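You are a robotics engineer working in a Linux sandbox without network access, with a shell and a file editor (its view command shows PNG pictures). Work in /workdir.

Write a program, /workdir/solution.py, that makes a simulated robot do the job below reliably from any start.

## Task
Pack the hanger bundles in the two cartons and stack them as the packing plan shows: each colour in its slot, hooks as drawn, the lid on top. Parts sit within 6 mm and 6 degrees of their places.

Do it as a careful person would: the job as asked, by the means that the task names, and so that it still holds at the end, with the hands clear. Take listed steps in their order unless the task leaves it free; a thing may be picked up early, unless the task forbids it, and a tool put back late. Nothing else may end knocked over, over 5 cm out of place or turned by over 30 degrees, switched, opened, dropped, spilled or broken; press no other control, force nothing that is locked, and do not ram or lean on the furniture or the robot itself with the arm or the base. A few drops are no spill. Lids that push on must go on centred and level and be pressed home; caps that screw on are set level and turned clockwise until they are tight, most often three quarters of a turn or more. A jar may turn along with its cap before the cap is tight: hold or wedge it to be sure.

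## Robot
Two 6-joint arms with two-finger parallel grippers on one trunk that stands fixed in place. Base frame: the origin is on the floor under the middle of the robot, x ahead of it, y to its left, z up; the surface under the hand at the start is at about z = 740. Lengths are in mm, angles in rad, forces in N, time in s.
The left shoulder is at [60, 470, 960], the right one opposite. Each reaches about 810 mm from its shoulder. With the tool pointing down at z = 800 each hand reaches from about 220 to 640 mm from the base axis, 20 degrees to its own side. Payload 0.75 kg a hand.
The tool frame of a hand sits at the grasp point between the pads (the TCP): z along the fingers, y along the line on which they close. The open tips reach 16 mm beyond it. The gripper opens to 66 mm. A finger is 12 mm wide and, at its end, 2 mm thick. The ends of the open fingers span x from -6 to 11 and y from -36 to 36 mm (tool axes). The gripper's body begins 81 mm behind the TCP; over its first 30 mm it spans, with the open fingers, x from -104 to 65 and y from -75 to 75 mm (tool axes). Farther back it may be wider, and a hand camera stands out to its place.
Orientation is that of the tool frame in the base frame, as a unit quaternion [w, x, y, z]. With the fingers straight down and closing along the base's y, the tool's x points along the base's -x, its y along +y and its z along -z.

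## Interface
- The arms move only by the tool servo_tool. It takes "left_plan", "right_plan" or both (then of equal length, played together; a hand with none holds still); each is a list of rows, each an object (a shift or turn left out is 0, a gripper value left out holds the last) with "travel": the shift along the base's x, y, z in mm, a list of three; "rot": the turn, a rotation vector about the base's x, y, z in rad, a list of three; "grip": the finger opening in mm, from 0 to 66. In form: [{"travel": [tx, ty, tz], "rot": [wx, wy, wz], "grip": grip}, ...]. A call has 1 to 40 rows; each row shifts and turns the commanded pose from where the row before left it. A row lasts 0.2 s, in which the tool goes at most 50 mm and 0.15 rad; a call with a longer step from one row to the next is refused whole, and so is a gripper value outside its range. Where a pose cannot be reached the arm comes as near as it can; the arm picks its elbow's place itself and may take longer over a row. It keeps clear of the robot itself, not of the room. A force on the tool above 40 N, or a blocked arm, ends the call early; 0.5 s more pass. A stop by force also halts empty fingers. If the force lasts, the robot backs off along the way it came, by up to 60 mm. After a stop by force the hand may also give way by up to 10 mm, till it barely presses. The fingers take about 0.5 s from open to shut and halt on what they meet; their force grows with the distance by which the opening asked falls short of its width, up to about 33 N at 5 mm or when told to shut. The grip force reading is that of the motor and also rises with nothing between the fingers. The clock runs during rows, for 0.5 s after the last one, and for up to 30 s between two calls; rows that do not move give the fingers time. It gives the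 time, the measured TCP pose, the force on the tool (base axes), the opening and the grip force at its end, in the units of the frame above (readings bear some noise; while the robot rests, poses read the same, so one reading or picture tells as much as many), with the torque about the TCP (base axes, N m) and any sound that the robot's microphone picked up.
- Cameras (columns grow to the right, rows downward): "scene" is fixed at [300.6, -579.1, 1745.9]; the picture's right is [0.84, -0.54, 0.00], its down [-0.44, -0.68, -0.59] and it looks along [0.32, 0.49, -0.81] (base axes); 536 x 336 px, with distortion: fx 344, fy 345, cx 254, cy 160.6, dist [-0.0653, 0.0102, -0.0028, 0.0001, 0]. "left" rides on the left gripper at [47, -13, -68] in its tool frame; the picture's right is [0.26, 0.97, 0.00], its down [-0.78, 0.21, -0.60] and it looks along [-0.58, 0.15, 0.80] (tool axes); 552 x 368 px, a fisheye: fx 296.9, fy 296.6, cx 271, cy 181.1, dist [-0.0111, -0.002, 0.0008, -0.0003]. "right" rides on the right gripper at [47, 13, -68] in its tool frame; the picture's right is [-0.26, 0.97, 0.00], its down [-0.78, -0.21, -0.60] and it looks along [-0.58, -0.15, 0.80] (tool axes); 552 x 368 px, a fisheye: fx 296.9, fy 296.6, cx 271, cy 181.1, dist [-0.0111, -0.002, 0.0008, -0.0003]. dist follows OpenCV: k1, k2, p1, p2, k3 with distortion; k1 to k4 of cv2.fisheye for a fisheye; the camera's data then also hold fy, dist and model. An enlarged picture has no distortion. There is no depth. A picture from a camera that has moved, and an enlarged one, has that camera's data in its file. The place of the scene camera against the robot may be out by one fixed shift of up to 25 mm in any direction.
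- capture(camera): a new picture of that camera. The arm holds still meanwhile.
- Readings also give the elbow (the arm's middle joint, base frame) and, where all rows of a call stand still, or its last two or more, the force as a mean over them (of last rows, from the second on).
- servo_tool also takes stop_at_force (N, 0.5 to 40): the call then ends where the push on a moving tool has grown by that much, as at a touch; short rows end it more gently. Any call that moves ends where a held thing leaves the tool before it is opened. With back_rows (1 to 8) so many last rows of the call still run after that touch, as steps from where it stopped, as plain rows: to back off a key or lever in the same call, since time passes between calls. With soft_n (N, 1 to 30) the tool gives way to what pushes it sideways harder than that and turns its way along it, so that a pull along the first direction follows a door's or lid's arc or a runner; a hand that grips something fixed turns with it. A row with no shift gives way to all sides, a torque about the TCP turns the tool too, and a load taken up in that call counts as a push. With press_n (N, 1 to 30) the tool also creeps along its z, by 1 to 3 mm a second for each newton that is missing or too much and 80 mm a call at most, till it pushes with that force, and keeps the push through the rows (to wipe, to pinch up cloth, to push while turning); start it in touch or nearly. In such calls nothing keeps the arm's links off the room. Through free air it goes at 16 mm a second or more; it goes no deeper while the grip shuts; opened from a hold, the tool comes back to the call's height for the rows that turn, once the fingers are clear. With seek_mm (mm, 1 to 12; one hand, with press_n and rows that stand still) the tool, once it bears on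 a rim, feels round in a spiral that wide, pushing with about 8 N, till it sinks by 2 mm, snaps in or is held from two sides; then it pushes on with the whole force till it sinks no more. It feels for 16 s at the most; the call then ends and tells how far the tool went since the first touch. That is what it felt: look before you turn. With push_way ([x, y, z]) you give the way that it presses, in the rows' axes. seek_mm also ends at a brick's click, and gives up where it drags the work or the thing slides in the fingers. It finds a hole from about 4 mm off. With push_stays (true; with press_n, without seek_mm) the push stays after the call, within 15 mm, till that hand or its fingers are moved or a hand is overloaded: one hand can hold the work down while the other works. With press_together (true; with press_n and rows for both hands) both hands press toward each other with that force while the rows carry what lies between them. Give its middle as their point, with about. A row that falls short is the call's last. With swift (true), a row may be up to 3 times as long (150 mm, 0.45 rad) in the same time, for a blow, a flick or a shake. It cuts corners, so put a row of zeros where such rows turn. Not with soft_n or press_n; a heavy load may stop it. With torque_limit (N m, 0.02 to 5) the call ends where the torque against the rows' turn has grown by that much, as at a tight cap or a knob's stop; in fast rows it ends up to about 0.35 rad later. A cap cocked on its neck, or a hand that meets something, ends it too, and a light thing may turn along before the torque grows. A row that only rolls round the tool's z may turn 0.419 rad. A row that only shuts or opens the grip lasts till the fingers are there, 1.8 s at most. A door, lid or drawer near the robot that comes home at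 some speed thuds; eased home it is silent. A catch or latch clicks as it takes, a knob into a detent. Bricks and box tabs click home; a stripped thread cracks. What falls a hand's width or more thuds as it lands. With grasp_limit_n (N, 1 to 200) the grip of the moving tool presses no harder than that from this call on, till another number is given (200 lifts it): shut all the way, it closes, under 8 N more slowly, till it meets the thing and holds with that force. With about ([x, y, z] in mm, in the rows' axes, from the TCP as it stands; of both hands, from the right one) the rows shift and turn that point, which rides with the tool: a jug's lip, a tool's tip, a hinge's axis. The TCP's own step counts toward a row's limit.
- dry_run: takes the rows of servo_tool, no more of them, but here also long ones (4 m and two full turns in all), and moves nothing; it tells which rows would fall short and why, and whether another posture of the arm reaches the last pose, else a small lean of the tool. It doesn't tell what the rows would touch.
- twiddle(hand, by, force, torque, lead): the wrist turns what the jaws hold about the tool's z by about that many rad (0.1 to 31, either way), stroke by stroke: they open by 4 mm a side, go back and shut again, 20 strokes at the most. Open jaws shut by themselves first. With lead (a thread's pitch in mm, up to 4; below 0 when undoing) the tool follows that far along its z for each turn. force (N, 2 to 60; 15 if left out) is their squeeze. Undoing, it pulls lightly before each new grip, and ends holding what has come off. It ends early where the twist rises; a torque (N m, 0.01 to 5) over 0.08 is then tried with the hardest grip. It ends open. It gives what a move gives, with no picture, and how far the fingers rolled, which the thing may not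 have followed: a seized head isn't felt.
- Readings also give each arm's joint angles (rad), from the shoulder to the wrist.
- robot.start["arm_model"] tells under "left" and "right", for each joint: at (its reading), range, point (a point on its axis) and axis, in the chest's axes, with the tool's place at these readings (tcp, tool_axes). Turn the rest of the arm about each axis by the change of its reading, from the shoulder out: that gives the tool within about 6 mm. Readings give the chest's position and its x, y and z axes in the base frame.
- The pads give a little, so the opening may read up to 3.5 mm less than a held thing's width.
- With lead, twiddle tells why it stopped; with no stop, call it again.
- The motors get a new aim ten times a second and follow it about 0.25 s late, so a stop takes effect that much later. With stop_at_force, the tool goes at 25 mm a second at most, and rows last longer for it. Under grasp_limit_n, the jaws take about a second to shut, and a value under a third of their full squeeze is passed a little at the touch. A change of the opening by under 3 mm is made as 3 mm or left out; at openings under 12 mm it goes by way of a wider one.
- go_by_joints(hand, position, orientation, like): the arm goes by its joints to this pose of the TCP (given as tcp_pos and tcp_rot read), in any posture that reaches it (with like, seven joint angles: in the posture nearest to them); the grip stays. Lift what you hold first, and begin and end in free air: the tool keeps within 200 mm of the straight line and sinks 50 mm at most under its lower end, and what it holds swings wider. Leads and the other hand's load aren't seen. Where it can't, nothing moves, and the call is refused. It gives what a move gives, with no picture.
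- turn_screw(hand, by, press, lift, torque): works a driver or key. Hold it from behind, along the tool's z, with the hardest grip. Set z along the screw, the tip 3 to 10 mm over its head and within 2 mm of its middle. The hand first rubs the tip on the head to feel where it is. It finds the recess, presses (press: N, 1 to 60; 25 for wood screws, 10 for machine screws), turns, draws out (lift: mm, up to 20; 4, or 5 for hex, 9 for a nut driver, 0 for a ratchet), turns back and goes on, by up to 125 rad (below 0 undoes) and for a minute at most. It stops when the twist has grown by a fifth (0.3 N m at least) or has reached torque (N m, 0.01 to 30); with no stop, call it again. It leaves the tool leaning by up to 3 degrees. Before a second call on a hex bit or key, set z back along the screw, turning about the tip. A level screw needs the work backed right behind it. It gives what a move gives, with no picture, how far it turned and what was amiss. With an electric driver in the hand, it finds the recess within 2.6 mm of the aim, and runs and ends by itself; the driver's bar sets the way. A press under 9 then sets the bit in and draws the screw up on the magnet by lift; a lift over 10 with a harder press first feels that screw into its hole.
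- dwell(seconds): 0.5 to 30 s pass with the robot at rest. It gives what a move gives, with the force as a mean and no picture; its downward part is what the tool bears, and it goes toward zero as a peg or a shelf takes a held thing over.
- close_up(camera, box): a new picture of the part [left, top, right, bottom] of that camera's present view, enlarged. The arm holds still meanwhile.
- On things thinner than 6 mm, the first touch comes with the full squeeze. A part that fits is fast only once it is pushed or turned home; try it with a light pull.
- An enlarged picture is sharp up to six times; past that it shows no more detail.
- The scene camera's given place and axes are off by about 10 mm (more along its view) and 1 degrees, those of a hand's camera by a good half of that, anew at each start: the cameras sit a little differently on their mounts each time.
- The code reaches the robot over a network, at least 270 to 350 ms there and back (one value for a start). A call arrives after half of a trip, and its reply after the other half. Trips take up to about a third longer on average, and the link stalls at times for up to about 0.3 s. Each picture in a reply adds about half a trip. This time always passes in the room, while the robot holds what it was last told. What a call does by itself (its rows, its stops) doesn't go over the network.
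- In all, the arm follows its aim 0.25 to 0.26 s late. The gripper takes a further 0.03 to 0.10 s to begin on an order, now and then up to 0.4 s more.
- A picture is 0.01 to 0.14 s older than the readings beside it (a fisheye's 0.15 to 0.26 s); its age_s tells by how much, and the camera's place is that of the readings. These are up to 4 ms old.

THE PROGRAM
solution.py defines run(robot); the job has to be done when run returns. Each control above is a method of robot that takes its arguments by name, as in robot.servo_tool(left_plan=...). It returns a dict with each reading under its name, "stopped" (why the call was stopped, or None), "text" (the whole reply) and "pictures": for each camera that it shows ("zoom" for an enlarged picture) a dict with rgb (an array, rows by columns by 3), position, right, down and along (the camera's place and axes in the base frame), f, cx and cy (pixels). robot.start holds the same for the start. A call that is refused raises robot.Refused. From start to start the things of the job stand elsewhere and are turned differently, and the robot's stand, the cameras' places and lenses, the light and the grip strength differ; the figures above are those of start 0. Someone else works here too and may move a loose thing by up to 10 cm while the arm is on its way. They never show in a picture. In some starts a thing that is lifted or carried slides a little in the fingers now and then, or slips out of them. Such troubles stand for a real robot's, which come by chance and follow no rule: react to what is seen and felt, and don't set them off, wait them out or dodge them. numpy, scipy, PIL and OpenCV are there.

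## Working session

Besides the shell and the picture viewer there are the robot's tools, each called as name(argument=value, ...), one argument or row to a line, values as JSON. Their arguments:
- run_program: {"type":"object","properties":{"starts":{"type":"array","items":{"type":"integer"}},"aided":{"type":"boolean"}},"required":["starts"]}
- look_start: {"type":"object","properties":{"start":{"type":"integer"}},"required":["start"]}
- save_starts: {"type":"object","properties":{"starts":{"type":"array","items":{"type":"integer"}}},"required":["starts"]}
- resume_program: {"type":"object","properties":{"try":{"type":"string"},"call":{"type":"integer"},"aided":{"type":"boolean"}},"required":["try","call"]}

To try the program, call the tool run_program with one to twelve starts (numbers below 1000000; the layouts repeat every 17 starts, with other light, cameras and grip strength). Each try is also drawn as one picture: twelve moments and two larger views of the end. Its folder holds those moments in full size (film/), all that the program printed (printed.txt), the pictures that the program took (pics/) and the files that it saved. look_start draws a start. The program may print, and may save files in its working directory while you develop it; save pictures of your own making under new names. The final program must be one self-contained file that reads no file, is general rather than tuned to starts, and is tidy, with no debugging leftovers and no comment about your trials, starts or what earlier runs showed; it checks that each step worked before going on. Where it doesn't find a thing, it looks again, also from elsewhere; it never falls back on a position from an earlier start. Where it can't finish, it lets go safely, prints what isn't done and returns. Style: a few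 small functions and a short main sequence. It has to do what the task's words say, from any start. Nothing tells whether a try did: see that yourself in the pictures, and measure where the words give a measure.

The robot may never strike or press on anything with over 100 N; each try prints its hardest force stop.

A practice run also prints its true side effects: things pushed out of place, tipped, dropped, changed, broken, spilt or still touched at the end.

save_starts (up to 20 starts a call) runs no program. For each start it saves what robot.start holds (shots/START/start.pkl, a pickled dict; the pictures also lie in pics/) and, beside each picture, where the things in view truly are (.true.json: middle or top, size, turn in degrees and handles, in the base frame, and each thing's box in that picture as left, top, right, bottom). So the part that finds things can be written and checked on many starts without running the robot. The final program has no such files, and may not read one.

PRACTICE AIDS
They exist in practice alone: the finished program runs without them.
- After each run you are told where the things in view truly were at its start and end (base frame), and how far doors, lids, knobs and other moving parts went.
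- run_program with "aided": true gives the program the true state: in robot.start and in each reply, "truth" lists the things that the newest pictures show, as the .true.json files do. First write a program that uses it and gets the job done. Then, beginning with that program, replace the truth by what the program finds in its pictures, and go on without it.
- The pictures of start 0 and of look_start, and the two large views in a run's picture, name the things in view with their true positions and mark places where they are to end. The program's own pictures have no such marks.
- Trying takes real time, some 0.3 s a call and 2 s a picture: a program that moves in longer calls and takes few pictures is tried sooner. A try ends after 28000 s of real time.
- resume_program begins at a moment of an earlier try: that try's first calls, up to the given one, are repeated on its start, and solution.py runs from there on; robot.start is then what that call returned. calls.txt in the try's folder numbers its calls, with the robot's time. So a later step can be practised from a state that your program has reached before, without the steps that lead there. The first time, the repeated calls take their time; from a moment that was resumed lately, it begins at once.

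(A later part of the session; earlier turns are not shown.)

```bash
cd /workdir && cat src/10_geometry.py src/20_arm.py src/30_shapes.py
```

```text
"""Pack the hanger bundles into two cartons, stack the cartons and put the lid on."""
import cv2
import numpy as np
from scipy.sparse.csgraph import dijkstra
from scipy.spatial.transform import Rotation

# ------------------------------------------------------------------ geometry

X, Y, Z, RX, RY, RZ = range(6)
DEG = np.pi / 180
RANDOM = np.random.default_rng(0)


class Trouble(Exception):
    """A step that could not be done."""


def move(axis, value):
    """Shift along or turn about one axis, as 4x4 matrices."""
    value = np.asarray(value, float)
    T = np.zeros(value.shape + (4, 4)) + np.eye(4)
    if axis < RX:
        T[..., axis, 3] = value
    else:
        i, j = (axis + 1) % 3, (axis + 2) % 3
        T[..., i, i] = T[..., j, j] = np.cos(value)
        T[..., j, i], T[..., i, j] = np.sin(value), -np.sin(value)
    return T


def pose(x=0, y=0, z=0, yaw=0):
    return move(X, x) @ move(Y, y) @ move(Z, z) @ move(RZ, yaw)


def frame(position, axes):
    T = np.eye(4)
    T[:3, :3], T[:3, 3] = Rotation.from_matrix(axes).as_matrix(), position
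    return T


def inv(T):
    return np.linalg.inv(T)


def exp(twist):
    """Pose of a shift and a rotation vector."""
    twist = np.asarray(twist, float)
    T = np.zeros(twist.shape[:-1] + (4, 4)) + np.eye(4)
    T[..., :3, :3] = Rotation.from_rotvec(twist[..., 3:]).as_matrix()
    T[..., :3, 3] = twist[..., :3]
    return T


def log(T):
    return np.concatenate([T[..., :3, 3], Rotation.from_matrix(T[..., :3, :3]).as_rotvec()], -1)


def adjoint(T):
    """Carries twists from a frame into its parent."""
    A = np.zeros(T.shape[:-2] + (6, 6))
    A[..., :3, :3] = A[..., 3:, 3:] = T[..., :3, :3]
    A[..., :3, 3:] = np.cross(T[..., :3, 3:], T[..., :3, :3], axis=-2)
    return A


def apply(T, points):
    return np.asarray(points) @ np.swapaxes(T[..., :3, :3], -1, -2) + T[..., None, :3, 3]


def norm(v):
    return np.linalg.norm(v, axis=-1)


def wrap(angle):
    return (angle + np.pi) % (2 * np.pi) - np.pi


def yaw_of(T):
    return np.arctan2(T[..., 1, 0], T[..., 0, 0])


def spread(x, y, z, rx, ry, rz):
    """Covariance of a twist from standard deviations in mm and degrees."""
    return np.diag(np.array([x, y, z, rx * DEG, ry * DEG, rz * DEG]) ** 2)


def between(A, B, step=12):
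    """Poses on the straight way from A to B."""
    shift, turn = B[:3, 3] - A[:3, 3], log(inv(A) @ B)[3:]
    share = np.linspace(0, 1, 2 + int(max(norm(shift), 250 * norm(turn)) / step))[:, None]
    T = A @ exp(np.c_[0 * share * shift, share * turn])
    T[:, :3, 3] += share * shift
    return T


def raised(T, height):
    return move(Z, height) @ T


def box(x, y, z):
    """The matrix that maps the cube from -1 to 1 on the box with these ranges."""
    T = np.diag([*abs(np.diff([x, y, z])[:, 0]) / 2, 1])
    T[:3, 3] = np.mean([x, y, z], 1)
    return T


def half_sizes(boxes):
    return np.linalg.norm(boxes[..., :3, :3], axis=-2)


def surface(boxes, step):
    """A grid of points on the faces of boxes."""
    points = []
    for T in boxes:
        grid = np.stack(np.meshgrid(*[np.linspace(-1, 1, 2 + int(2 * h / step)) for h in half_sizes(T)]), -1)
        points.append(apply(T, grid[abs(grid).max(-1) == 1]))
    return np.vstack(points)


def gaps(points, boxes):
    """How far points lie outside the nearest of the boxes."""
    flat = np.vstack([points.reshape(-1, 3).T, np.ones(points.size // 3)]).astype(np.float32)
    halves = half_sizes(boxes)[..., None].astype(np.float32)
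    least = np.full(flat.shape[1], np.inf, np.float32)
    for rows, half in zip(inv(boxes)[:, :3].astype(np.float32) * halves, halves):
        least = np.minimum(least, (abs(rows @ flat) - half).max(0))
    return least.reshape(points.shape[:-1])


# ---------------------------------------------------------------------- arms

LINK_AXES = (X, Y, Z, RX, RY, RZ, RY, X, Z, RY, Z, RZ, RY, RZ, Z)
LINK_DOUBT = np.array([6, 6, 6, *np.full(2, .4 * DEG), *np.full(2, .6 * DEG), .5, .7, .6 * DEG, .7,
                       *np.full(3, 2.5 * DEG), .3])
JOINTS = [5, 6, 9, 11, 12, 13]
LOWEST = np.array([-170, -95, 32, -170, 17, -170]) * DEG
HIGHEST = np.array([170, 66, 160, 170, 120, 170]) * DEG
MASSES = ((1, 6, (40, 0, 204), .79), (2, 9, (0, 0, 105), .32), (3, 9, (0, 0, 252), .41),
          (4, 12, (0, 0, 47), .115), (5, 14, (-12, 0, -107), .85))  # joint, link, place, kg
SOFTNESS = np.array([0, .2, .09, .5, .4, .5]) * DEG / 1000  # rad per N mm
FOREARM = [box((-28, 28), (-40, 40), (-30, 320))]
HAND = [box((-30, 30), (-35, 35), (-215, -111)), box((-25, 25), (-75, 75), (-111, -81)),
        box((25, 65), (-25, 25), (-111, -81)), box((38, 58), (-25, 25), (-81, -66)),
        box((-104, -25), (-25, 25), (-135, -83))]
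FINGERS = [box((-6, 11), (-22, 22), (-5, 16)), box((-15, 17), (-33, 33), (-30, -5)),
           box((-23, 25), (-44, 44), (-81, -30))]


class Arm:
    """One arm: its calibrated kinematics and moves that make up for sag and friction."""

    def __init__(self, robot, name):
        self.robot, self.name = robot, name
        self.side = 1 if name == 'left' else -1
        self.links = np.array([60, 470 * self.side, 960, 0, 0, 0, 0, 59.55, 300, 0, 300, 0, 0, 0, 199.75])
        self.error = np.zeros(21)  # of the 15 links and of the camera's mount
        self.doubt = np.diag(np.r_[LINK_DOUBT, 6, 5, 6, np.full(3, .4 * DEG)] ** -2.)
        self.read(robot.start)
        self.aim = self.q - self.sag(self.q)
        self.stated_mount = inv(self.tool()) @ stated_pose(robot.start['pictures'][name])

    def frames(self, q, true=True):
        values = np.zeros(np.shape(q)[:-1] + (15,)) + self.links + self.error[:15] * true
        values[..., JOINTS] += q
        frames = [np.eye(4)]
        for k, axis in enumerate(LINK_AXES):
            frames.append(frames[-1] @ move(axis, values[..., k]))
        return np.stack(frames[1:], -3)

    def tool(self, q=None, true=True):
        return self.frames(self.q if q is None else q, true)[..., -1, :, :]

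    def pose(self):
        return self.tool()

    def mount(self):
        return self.stated_mount @ exp(self.error[15:])

    def camera(self, q):
        """The camera's pose, and the twists by which each error moves it."""
        frames = self.frames(q)
        camera = frames[..., -1, :, :] @ self.mount()
        twists = np.swapaxes(adjoint(frames), -1, -2)[..., range(15), LINK_AXES, :]
        return camera, np.concatenate([np.swapaxes(twists, -1, -2), adjoint(camera)], -1)

    def solve(self, T, true=True):
        """Joint angles for tool poses."""
        v = self.links + self.error[:15] * true
        T = inv(pose(*v[:3]) @ move(RX, v[3]) @ move(RY, v[4])) @ T
        wrist = T[..., :3, 3] - v[14] * T[..., :3, 2]
        upper, crank, fore = np.hypot(v[7], v[8]), np.arctan2(v[7], v[8]), v[10]
        bend = np.arccos(np.clip((norm(wrist) ** 2 - upper ** 2 - fore ** 2) / (2 * upper * fore), -1, 1))
        waist = np.arctan2(wrist[..., 1], wrist[..., 0])
        shoulder = (np.arctan2(norm(wrist[..., :2]), wrist[..., 2]) - crank
                    - np.arctan2(fore * np.sin(bend), upper + fore * np.cos(bend)))
        M = move(RY, -shoulder - bend - crank) @ move(RZ, -waist) @ T
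        q = np.stack([waist, shoulder, bend + crank, np.arctan2(M[..., 1, 2], M[..., 0, 2]),
                      np.arccos(np.clip(M[..., 2, 2], -1, 1)), np.arctan2(M[..., 2, 1], -M[..., 2, 0])], -1)
        return wrap(q - v[JOINTS])

    def sag(self, q):
        """How far the arm's weight turns each joint."""
        frames, torque = self.frames(q, False), np.zeros(np.shape(q))
        for last, link, place, mass in MASSES:
            centre = apply(frames[..., link, :, :], [place])[..., 0, :]
            for j, k in enumerate(JOINTS[:last + 1]):
                moment = np.cross(centre - frames[..., k, :3, 3], [0, 0, -9.81 * mass])
                torque[..., j] += (moment * frames[..., k, :3, LINK_AXES[k] - RX]).sum(-1)
        return torque * SOFTNESS

    def read(self, reply):
        turn = Rotation.from_quat(np.roll(reply[self.name + '_tcp_rot'], -1)).as_matrix()
        self.q = self.solve(frame(reply[self.name + '_tcp_pos'], turn), False)
        self.width = reply[self.name + '_width']

    def play(self, rows, **options):
        for i in range(0, len(rows), 40):
            reply = self.robot.servo_tool(**{self.name + '_plan': rows[i:i + 40]}, **options)
            self.read(reply)
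            if reply['stopped']:
                self.aim = self.q - self.sag(self.q)
                return reply['stopped']

    def follow(self, path, speed=42, grip=None, rest=0):
        """Go through joint waypoints at about that many mm a row."""
        path = self.paced(np.vstack([self.q, path]), speed)
        sag = self.sag(path)
        friction = np.array([.14, .3, .42, .12, .21, .18]) * DEG + np.outer(.58 * abs(sag[:, 1]), np.eye(6)[1])
        lead, aims = self.aim - path[0] + sag[0], [self.aim]
        for i in range(1, len(path)):
            lead = np.clip(lead + 6 * (path[i] - path[i - 1]), -friction[i], friction[i])
            aims.append(path[i] - sag[i] + lead)
        tools = self.tool(np.array(aims), False)
        rows = []
        for A, B in zip(tools, tools[1:]):
            travel, turn = B[:3, 3] - A[:3, 3], log(B @ inv(A))[3:]
            parts = int(max(norm(travel) / 49.5, norm(turn) / .148)) + 1
            rows += [{'travel': (travel / parts).tolist(), 'rot': (turn / parts).tolist()}] * parts
        if grip is not None:
            rows[0] = dict(rows[0], grip=float(grip))
        stopped = self.play(rows + [{}] * rest)
        if stopped:
            raise Trouble(f'the {self.name} arm was stopped: {stopped}')
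        self.aim = aims[-1] + .7 * (self.q - path[-1])

    def paced(self, path, speed):
        """One waypoint a row, slower at the start, at corners and at the end."""
        parts = 2 + int(abs(np.diff(path, axis=0)).max() / .03)
        fine = np.vstack([np.linspace(a, b, parts) for a, b in zip(path, path[1:])])
        tools = self.tool(fine)
        steps = log(inv(tools[:-1]) @ tools[1:])
        cost = np.maximum(np.maximum(norm(steps[:, :3]), 310 * norm(steps[:, 3:])),
                          220 * abs(np.diff(fine, axis=0)).max(1))
        ways = np.diff(path, axis=0) / (norm(np.diff(path, axis=0))[:, None] + 1e-9)
        cost[parts - 1::parts] += speed * np.minimum(norm(np.diff(ways, axis=0)), 1)
        way = np.r_[0, np.cumsum(cost + 1e-9)]
        count = int(way[-1] / speed + 1.8) + (way[-1] > 2 * speed)
        pace = np.minimum(np.minimum(np.arange(count), np.arange(count)[::-1]) + .7, 2)
        marks = np.r_[0, np.cumsum(pace)] * way[-1] / pace.sum()
        return np.array([np.interp(marks, way, joint) for joint in fine.T]).T

    def go(self, *tools, speed=25, **options):
        """Go straight from one tool pose to the next."""
        path = self.solve(np.vstack([between(A, B)[1:] for A, B in zip((self.tool(), *tools), tools)]))
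        if not within_reach(path, 6 * DEG).all():
            raise Trouble(f'the {self.name} arm cannot reach')
        self.follow(path, speed, **options)

    def settle(self, T, slack=(1, 1, 1.5), point=np.eye(4)):
        """Correct until a frame on the tool is within that many mm, along its axes, of its place."""
        for _ in range(5):
            if (abs(log(inv(T @ point) @ self.tool() @ point)[:3]) < slack).all():
                return
            self.go(T)

    def grip(self, width, **options):
        self.play([{'grip': float(width)}], **options)


def within_reach(q, spare=0):
    return ((q > LOWEST - spare) & (q < HIGHEST + spare / 2)).all(-1)


def strain(q):
    """Grows towards the joints' limits."""
    room = np.minimum(q - LOWEST, HIGHEST - q) / (np.array([20, 15, 22, 25, 20, 25]) * DEG)
    return np.where(within_reach(q), 2 * (np.clip(1 - room, 0, 1) ** 2).sum(-1), np.inf)


def stated_pose(picture):
    return frame(picture['position'], np.array([picture['right'], picture['down'], picture['along']]).T)


# -------------------------------------------------------------------- shapes

TABLE = 740
ORANGE, WARM, LIGHT = range(3)  # picture channels
CARTON_HIGH, NESTED, LID_SEAT = 152, 144, 130  # heights over a carton's foot
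FLOOR, TOOTH_TIPS, SLOT_PITCH = 11, 76, 24.4
RACK_FLOOR, RACK_TIPS, RACK_PITCH = 4, 52, 29
FINGER = np.array([  # z, least x, most x, inner y, outer y of a shut finger
    (16, -1.5, 8.35, 0, 2), (-20, -14.4, 15.7, 3.6, 17.6), (-34, -21, 23, 3.6, 24),
    (-50, -23, 25, 3.6, 29), (-81, -22, 22, 3.6, 29)])


def edge(a, b, inward, channel, bloom=.35, step=6, trim=3):
    """Points on a straight edge: place, direction, the side that is higher in a channel, bloom in px."""
    a, b = np.array(a, float), np.array(b, float)
    along = (b - a) / norm(b - a)
    points = np.linspace(a + trim * along, b - trim * along, max(2, int(norm(b - a) / step)))
    return np.c_[points, np.tile([*along, *inward, channel, bloom], (len(points), 1))]


def outline(half, wide, z, inward, channel, bloom=.35):
    """The four edges of a level rectangle; inward gives (towards the middle, up)."""
    edges = []
    for s in (-1, 1):
        edges.append(edge((-half, s * wide, z), (half, s * wide, z), (0, -s * inward[0], inward[1]), channel, bloom))
        edges.append(edge((s * half, -wide, z), (s * half, wide, z), (-s * inward[0], 0, inward[1]), channel, bloom))
    return edges


def pointing(x, y, z, heading, tilt=0, roll=0):
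    """A tool pose that points down, tilted towards a heading; angles in degrees."""
    return pose(x, y, z, heading * DEG) @ move(RY, -tilt * DEG) @ move(RX, roll * DEG) @ np.diag([-1, 1, -1, 1])


def pinch(x, y, z, heading, tilt, depth, roll=0):
    """The tool pose at which the fingertips are that deep beyond a point."""
    return pointing(x, y, z, heading, tilt, roll) @ pose(-3.4, 0, depth - 16)


class Shape:
    """Edges to look for in pictures, boxes that hide them, and a hull to keep clear of."""

    def __init__(self, edges, boxes=(), hull=()):
        self.edges, self.boxes, self.hull = np.vstack(edges), np.reshape(boxes, (-1, 4, 4)), np.reshape(hull, (-1, 4, 4))

    def held_by(self, grasps, thick, opening, back):
        """Add (tool pose, effort) pairs, the width when held, the opening and the run-up."""
        self.grasps, self.effort = (np.array(column) for column in zip(*grasps))
        self.thick, self.opening, self.back = thick, opening, move(Z, -back)
        self.points = surface(self.hull, 26)
        return self


def carton_shape():
    a, b, h, wall = 137.5, 90.65, CARTON_HIGH, 2.8
    edges = outline(a, b, h, (1, 0), ORANGE, .9) + outline(a - wall, b - wall, h, (-1, 0), ORANGE, .8)
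    edges += outline(a, b, 7.5, (0, 1), WARM)
    edges += [edge((s * a, t * b, 7.5), (s * a, t * b, h), (-s, -t, 0), WARM, step=10) for s in (-1, 1) for t in (-1, 1)]
    boxes = [box((-a, a), (s * b, s * (b - wall)), (7.5, h)) for s in (-1, 1)]
    boxes += [box((s * a, s * (a - wall)), (-b, b), (7.5, h)) for s in (-1, 1)]
    grasps = [(pose(yaw=side * np.pi / 2) @ pinch(along, out - 1, h, heading, tilt, 32), (tilt / 35) ** 2 + abs(along) / 35)
              for side, (half, out) in enumerate([(a, b), (b, a)] * 2) for along in (0, half - 48, 48 - half)
              for heading in (0, 180) for tilt in (0, 18, 32, 45, 55)]
    shape = Shape(edges, boxes + [box((-a, a), (-b, b), (7.5, FLOOR))], box((-139, 139), (-92, 92), (0, h)))
    return shape.held_by(grasps, 4.3, 30, 65)


def lid_shape():
    a, b, h = 145, 98, 25.3
    boxes = [box((-a, a), (-b, b), (0, h)), box((-50, 50), (-7, 7), (h, 50))]
    grasps = [(pinch(0, 0, 50, heading, tilt, 16, roll), (tilt / 40) ** 2 + (roll / 12) ** 2)
              for heading in (0, 180) for tilt in (0, 20, 35, 47) for roll in (0, 10, -10, 18, -18, 25, -25)]
    return Shape(outline(a, b, h, (1, 0), ORANGE, .1), boxes, boxes).held_by(grasps, 14, 36, 50)


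def bundle_shape():
    hull = [box((-130, 130), (-8.5, 8.5), (0, 66)), box((-26, 26), (-8.5, 8.5), (66, 127))]
    grasps = [(pinch(0, 0, 103, heading, tilt, -13), (tilt / 35) ** 2 + (tilt / 48) ** 8)
              for heading in (0, 180) for tilt in (0, 10, 20, 28, 35, 41, 46, 51)]
    return Shape(outline(1, 1, 0, (1, 0), 0), hull, hull).held_by(grasps, 16.5, 27, 42)


def rack_shape():
    hull = box((-105, 105), (-112, 112), (0, RACK_TIPS))
    return Shape(outline(1, 1, 0, (1, 0), 0), hull, hull)


def card_shape():
    hull = [box((-215, 215), (0, 200), (0, 100)), box((-215, 215), (35, 200), (100, 300))]
    return Shape(outline(1, 1, 0, (1, 0), 0), hull, hull)


def fingers_shape(width):
    edges = []
    for s in (-1, 1):
        (z0, lo0, hi0, in0, out0), (z1, lo1, hi1, in1, out1) = FINGER[:2] + np.array([0, 0, 0, 1, 1]) * width / 2
        edges.append(edge((hi0, s * out0, z0), (hi1, s * out1, z1), (1, s, 0), LIGHT, 0, 2))
        edges.append(edge((lo0, s * in0, z0), (lo1, s * in1, z1), (-1, -s, 0), LIGHT, 0, 2))
        edges.append(edge((lo0, s * in0, z0), (hi0, s * in0, z0), (0, -s, 1), LIGHT, 0, 1, 1.5))
    return Shape(edges)


def finger_corners(width, s):
    return np.array([[(x, s * (y + width / 2), z) for x in (lo, hi) for y in (inner, outer)]
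                     for z, lo, hi, inner, outer in FINGER])


CARTON, LID, BUNDLE, RACK, CARD = carton_shape(), lid_shape(), bundle_shape(), rack_shape(), card_shape()
```

```bash
cd /workdir && cat src/40_vision.py src/50_survey.py src/80_job.py
```

```text
# -------------------------------------------------------------------- vision

class View:
    """One picture, with the eye that took it."""

    def __init__(self, picture, eye):
        self.picture, self.eye, self.q = picture, eye, eye.q
        self.rgb = cv2.GaussianBlur(picture['rgb'].astype(np.float32), (0, 0), .7)
        self.rgb /= np.percentile(self.rgb[..., 0], 90)
        r, g, b = np.moveaxis(self.rgb, 2, 0)
        self.channels = np.dstack([r - .6 * b, (r - b) / (r + b + .1), self.rgb.max(2)])
        self.covered = np.zeros(r.shape, np.uint8)
        self.covered[:3] = self.covered[-3:] = self.covered[:, :3] = self.covered[:, -3:] = 1

    def cover_fingers(self):
        for s in (-1, 1):
            corners = apply(inv(self.eye.mount()), finger_corners(self.eye.width, s))
            for a, b in zip(corners, corners[1:]):
                pixels = self.project(np.linspace(a, b, 4).reshape(-1, 3))
                cv2.fillConvexPoly(self.covered, cv2.convexHull(pixels.round().astype(np.int32)), 1)
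        self.covered = cv2.dilate(self.covered, np.ones((5, 5)))

    def pose(self):
        return self.eye.camera(self.q)[0]

    def project(self, points):
        """Pixels of points in the camera's frame."""
        c, k = self.picture, self.picture.get('dist')
        x, y, z = np.moveaxis(points, -1, 0)
        if c.get('model') == 'fisheye':
            r = np.hypot(x, y) + 1e-9
            t = np.arctan2(r, z)
            scale = t * np.polyval([*k[::-1], 1], np.minimum(t * t, 3)) / r
            x, y = x * scale, y * scale
        else:
            x, y = np.clip([x, y] / np.maximum(z, 1), -1.5, 1.5)
            if k is not None:
                rr = x * x + y * y
                scale = 1 + rr * (k[0] + rr * (k[1] + rr * k[4]))
                x, y = (x * scale + 2 * k[2] * x * y + k[3] * (rr + 2 * x * x),
                        y * scale + 2 * k[3] * x * y + k[2] * (rr + 2 * y * y))
        return np.stack([c['f'] * x + c['cx'], c.get('fy', c['f']) * y + c['cy']], -1)

    def at(self, image, pixels):
        """Nearest values of an image."""
        u = np.clip(pixels + .5, 0, np.array(self.covered.shape[::-1]) - 1).astype(int)
        return image[u[..., 1], u[..., 0]]


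def blocked(points, boxes, beyond=.999):
    """Which points of the camera's frame have one of the boxes on their line of sight."""
    back, inner = inv(boxes), (1 - .3 / half_sizes(boxes))[:, None]
    rays = points @ np.swapaxes(back[:, :3, :3], 1, 2) + 1e-12
    near, far = ((s * inner - back[:, None, :3, 3]) / rays for s in (-1, 1))
    enter, leave = np.minimum(near, far).max(2), np.maximum(near, far).min(2)
    return ((enter < leave) & (enter < beyond) & (leave > 0)).any(0)


def trace(view, edges, T):
    """Pixels of edge points, their normals, and how far a twist of T moves them along these."""
    points = apply(T, edges[:, :3])
    pixels = view.project(points)
    slope = (view.project(points[:, None] + .01 * T[:3, :3].T) - pixels[:, None]) / .01
    normals = np.einsum('ni,nij->nj', edges[:, 3:6], slope) @ [[0, 1], [-1, 0]]
    normals /= norm(normals)[:, None] + 1e-9
    push = np.einsum('nij,nj->ni', slope, normals)
    side = np.where((push * edges[:, 6:9]).sum(1) < 0, -1, 1)[:, None]
    normals, push = normals * side, push * side
    return pixels - normals * edges[:, 10:], normals, np.c_[push, np.cross(edges[:, :3], push)]


def nearest_steps(view, edges, pixels, normals, reach):
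    """How far along each normal the picture steps up; nan where it doesn't."""
    s = np.arange(-reach - 1, reach + 1.1, .5)
    line = (pixels[:, None] + s[:, None] * normals[:, None]).astype(np.float32)
    each = np.arange(len(edges))
    values = cv2.remap(view.channels, line, None, cv2.INTER_LINEAR)[each, :, edges[:, 9].astype(int)]
    rise = values[:, 2:] - values[:, :-2]
    a, b, c = rise[:, :-2], rise[:, 1:-1], rise[:, 2:]
    worth = ((b >= a) & (b > c) & (b > .02)) * np.minimum(b, .12) * np.exp(-(s[2:-2] / reach) ** 2)
    best = each, worth.argmax(1)
    found = s[2:-2][best[1]] + .25 * (a - c)[best] / ((a - 2 * b + c)[best] - 1e-9)
    return np.where(worth[best] > 0, found, np.nan)


class Fit:
    """A shape laid on the edges of a view: its pose in the camera's frame and how well it is known."""

    def __init__(self, view, shape, guess, cov, screens=()):
        self.view, self.shape, self.guess, self.screens = view, shape, guess, np.reshape(screens, (-1, 4, 4))
        self.pose, self.prior, self.count, self.share = guess, np.linalg.inv(cov), 0, 0
        self.look()
        if len(self.edges) < 16:
            return
        moves = trace(view, self.edges, guess)[2]
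        doubt = np.sqrt(np.percentile(np.einsum('ni,ij,nj->n', moves, cov, moves), 75))
        starts = self.likely_twists(cov, doubt) if doubt > 2.5 else [np.zeros(6)]
        tries = [self.refine(twist, (7, 5, 3)) for twist in starts]
        twist = max(tries, key=lambda t: t[1] - t[0] @ self.prior @ t[0] / 2)[0]
        self.pose = guess @ exp(twist)
        self.look()
        if len(self.edges) >= 16:
            twist, self.count, self.weight, self.pull = self.refine(twist, (3, 2, 2))
            self.pose, self.share = guess @ exp(twist), self.count / len(self.edges)
            self.surprise = twist @ self.prior @ twist

    def look(self):
        """Keep the edge points that can be seen."""
        points = apply(self.pose, self.shape.edges[:, :3])
        seen = (points[:, 2] > 10) & ~blocked(points, np.vstack([self.screens, self.pose @ self.shape.boxes]))
        self.edges = self.shape.edges[seen & (self.view.at(self.view.covered, self.view.project(points)) == 0)]

    def likely_twists(self, cov, doubt):
        view, edges = self.view, self.edges[::1 + len(self.edges) // 90]
        normals, each = trace(view, edges, self.guess)[1], np.arange(len(edges))
        soft = cv2.GaussianBlur(view.channels, (0, 0), np.clip(doubt / 8, 1, 2.5))
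        rises = np.stack([cv2.Sobel(soft, -1, 1, 0), cv2.Sobel(soft, -1, 0, 1)], -1) / 8
        twists, kept = np.zeros((1, 6)), []
        for scale, count in ((1.3, 1500), (.3, 800), (.12, 500)):
            twists = twists[np.arange(count) % len(twists)] + RANDOM.multivariate_normal(np.zeros(6), cov * scale ** 2, count)
            pixels = view.project(apply(self.guess @ exp(twists), edges[:, :3]))
            rise = (view.at(rises, pixels)[:, each, edges[:, 9].astype(int)] * normals).sum(-1)
            order = np.argsort(-np.clip(rise, -.01, .025).sum(1))[:40]
            twists, pixels = twists[order], pixels[order]
        for i in range(len(twists)):
            if all(abs(((pixels[i] - pixels[j]) * normals).sum(1)).mean() > 2.5 for j in kept):
                kept.append(i)
        return twists[kept[:4]]

    def refine(self, twist, reaches):
        for reach in reaches:
            pixels, normals, moves = trace(self.view, self.edges, self.guess @ exp(twist))
            gaps = np.nan_to_num(nearest_steps(self.view, self.edges, pixels, normals, reach), nan=99)
            for _ in range(3):
                weights = (1 + (gaps / (.35 * reach)) ** 2) ** -2 / (.6 * reach) ** 2
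                weight = moves.T @ (moves * weights[:, None])
                change = np.linalg.solve(weight + self.prior, moves.T @ (weights * gaps) - self.prior @ twist)
                twist, gaps = twist + change, gaps - moves @ change
        return twist, (abs(gaps) < .9).sum(), weight, self.prior @ twist


# ------------------------------------------------- calibration and placement

class SceneCamera:
    name, q = 'scene', np.zeros(6)

    def __init__(self, picture):
        self.stated, self.error = stated_pose(picture), np.zeros(6)
        self.doubt = np.linalg.inv(spread(18, 18, 22, 1.2, 1.2, 1.2))

    def camera(self, q):
        T = np.broadcast_to(self.stated @ exp(self.error), np.shape(q)[:-1] + (4, 4))
        return T, adjoint(T)


class Place:
    """Where a thing stands between two disturbances."""

    def __init__(self, T, cov):
        self.first, self.doubt, self.error = T, np.linalg.inv(cov), np.zeros(6)

    def pose(self):
        return self.first @ exp(self.error)


class Survey:
    """Finds the errors of arms and cameras and the places of things from all sightings together."""
    JITTER = spread(.4, .4, .4, .07, .07, .07)

    def __init__(self, eyes):
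        self.eyes, self.spans, self.size = eyes, {}, 0
        self.cov, self.sightings = np.zeros((0, 0)), {eye: [] for eye in eyes}
        for eye in eyes:
            self.enter(eye)

    def enter(self, unknown):
        count = len(unknown.error)
        self.spans[unknown] = np.arange(self.size, self.size + count)
        self.size += count
        self.cov = np.pad(self.cov, (0, count))
        self.cov[-count:, -count:] = np.linalg.inv(unknown.doubt)

    def expect(self, view, place):
        """Pose of a place in a view's frame, and its covariance."""
        camera, twists = view.eye.camera(view.q)
        T = place.pose()
        moves, span = -adjoint(inv(T)) @ twists, self.spans[view.eye]
        if place in self.spans:
            moves, span = np.c_[moves, np.eye(6)], np.r_[span, self.spans[place]]
        cov = moves @ self.cov[np.ix_(span, span)] @ moves.T
        cov += self.jitter(inv(camera) @ T) + (0 if place in self.spans else np.linalg.inv(place.doubt))
        return inv(camera) @ T, cov

    def jitter(self, seen):
        carry = adjoint(inv(seen))
        return carry @ self.JITTER @ carry.T

    def add(self, fit, place):
        """Note a sighting of a place, or (with None) of the eye's own fingers."""
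        if place is not None and place not in self.spans:
            self.enter(place)
        blur = np.linalg.inv(np.eye(6) + fit.weight @ self.jitter(fit.pose) * (.2 if place is None else 1))
        self.sightings[fit.view.eye].append((fit.view.q, place, inv(fit.pose), blur @ fit.weight, blur @ fit.pull))

    def solve(self, rounds=2):
        for _ in range(rounds):
            H, g = np.zeros((self.size, self.size)), np.zeros(self.size)
            for unknown, span in self.spans.items():
                H[np.ix_(span, span)], g[span] = unknown.doubt, unknown.doubt @ unknown.error
            for eye in self.eyes:
                if self.sightings[eye]:
                    self.gather(eye, H, g)
            self.cov = np.linalg.inv(H)
            change = self.cov @ g
            for unknown, span in self.spans.items():
                unknown.error = unknown.error - change[span]

    def gather(self, eye, H, g):
        q, places, back, weights, pulls = zip(*self.sightings[eye])
        cameras, twists = eye.camera(np.array(q))
        T = np.array([place.pose() if place else camera @ inv(eye.mount()) for place, camera in zip(places, cameras)])
        misses, carried = log(np.array(back) @ inv(cameras) @ T), -adjoint(inv(T)) @ twists
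        for place, miss, moves, weight, pull in zip(places, misses, carried, weights, pulls):
            if place:
                moves, span = np.c_[moves, np.eye(6)], np.r_[self.spans[eye], self.spans[place]]
            else:
                moves, span = moves[:, 15:], self.spans[eye][15:]
            trust = 1 / (1 + miss @ weight @ miss / 30)
            H[np.ix_(span, span)] += trust * moves.T @ weight @ moves
            g[span] += trust * moves.T @ (weight @ miss - pull)


def sight_fingers(survey, view):
    """Find where the camera sits on its hand."""
    arm, span = view.eye, survey.spans[view.eye][15:]
    carry = adjoint(arm.mount())
    cov = carry @ (survey.cov[np.ix_(span, span)] + .2 * survey.JITTER) @ carry.T
    fit = Fit(view, fingers_shape(arm.width), inv(arm.mount()), cov)
    if fit.share > .6:
        survey.add(fit, None)
    return fit


# ------------------------------------------------------------------- the job

PLAN = {'yellow': ('blue', 'blue', 'pink', 'white', 'white', 'gold', 'gold'),  # from the back to the band
        'green': ('white', 'blue', 'gold', 'gold', 'pink', 'pink', 'white')}


class Packer:
    """Moves things from station to station."""

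    def __init__(self, scene):
        self.scene = scene

    def take(self, arm, thing, grasp, station):
        scene, shape = self.scene, thing.shape
        scene.park(scene.other(arm))
        planned = thing.pose()
        scene.travel(arm, planned @ grasp @ shape.back, grip=shape.opening)
        scene.check(arm, thing)
        if norm((thing.pose() - planned)[:3, 3]) > 15:
            raise Trouble(f'the {thing.name} has moved')
        arm.settle(thing.pose() @ grasp @ shape.back, (2.5, 2, 4))
        arm.go(thing.pose() @ grasp, speed=16)
        arm.settle(thing.pose() @ grasp, (2, 1, 1.5))
        ways = station.poses()
        thing.rest_on(arm, ways[0])
        arm.grip(0)
        scene.grasped(arm, thing, grasp)
        arm.go(*ways[1:] @ inv(thing.offset))
        scene.check_held(arm, thing)

    def put(self, arm, thing, station):
        scene = self.scene
        scene.travel(arm, station.poses()[2] @ inv(thing.offset), thing)
        for way in (2, 1):
            scene.check_held(arm, thing, station.base)
            arm.settle(station.poses()[way] @ inv(thing.offset), (2, 3, 5) if way == 2 else (1.5, 1, 3), thing.offset)
            if way == 2:
                arm.go(station.poses()[1] @ inv(thing.offset), speed=20)
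        rest, hover = station.poses()[:2] @ inv(thing.offset)
        if thing.shape is BUNDLE:
            arm.go(raised(hover, -19), speed=10)
            scene.entered(arm, thing, raised(hover, -19))
        arm.go(rest, speed=12)
        scene.entered(arm, thing, rest)
        arm.grip(thing.shape.thick + (7 if thing.shape is BUNDLE else 20))
        scene.released(thing, station)
        arm.go(arm.tool() @ thing.shape.back)
        scene.check_put(arm, thing, station)

    def bring(self, thing, goals):
        later = []
        for _ in range(6):
            arm, grasp, (start, station, *later) = self.scene.first_move(thing, goals, later[:-1] + self.scene.stops(thing))
            self.take(arm, thing, grasp, start)
            self.put(arm, thing, station)
            if station in goals:
                return
        raise Trouble(f'the {thing.name} is not in its place')

    def pack(self, carton, bundles):
        shoulder = self.scene.arms[int(bundles[0].pose()[1, 3] < 0)].links[:3]
        slots = list(range(7))[::1 if apply(inv(carton.pose()), [shoulder])[0, 1] < 0 else -1]
        for i, slot in enumerate(slots):
            self.bring(bundles[slot], [in_carton(carton, slot, entry) for entry in slots[i:]])


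def share_out(racks, bundles):
    """The bundles for the slots of each carton, from the rack that suits it best."""
    tiers, left = [], list(bundles)
    for colours in PLAN.values():
        rack = max(racks, key=lambda r: sum(min(colours.count(c), sum(b.base is r and b.name.startswith(c) for b in left))
                                            for c in set(colours)))
        tiers.append([])
        for colour in colours:
            tiers[-1].append(max((b for b in left if b.name.startswith(colour)), key=lambda b: b.base is rack))
            left.remove(tiers[-1][-1])
    return tiers


def do_job(scene):
    packer, (yellow, green, lid) = Packer(scene), (scene.yellow, scene.green, scene.lid)
    lower, upper = share_out(scene.racks, scene.bundles)
    packer.bring(yellow, [on_table(*scene.stack_spot(yellow, (lower, upper)))])
    packer.pack(yellow, lower)
    packer.bring(green, [on_carton(yellow, NESTED)])
    packer.pack(green, upper)
    packer.bring(lid, [on_carton(green, LID_SEAT, yaw) for yaw in (0, np.pi)])
    for arm in scene.arms:
        scene.park(arm)
```

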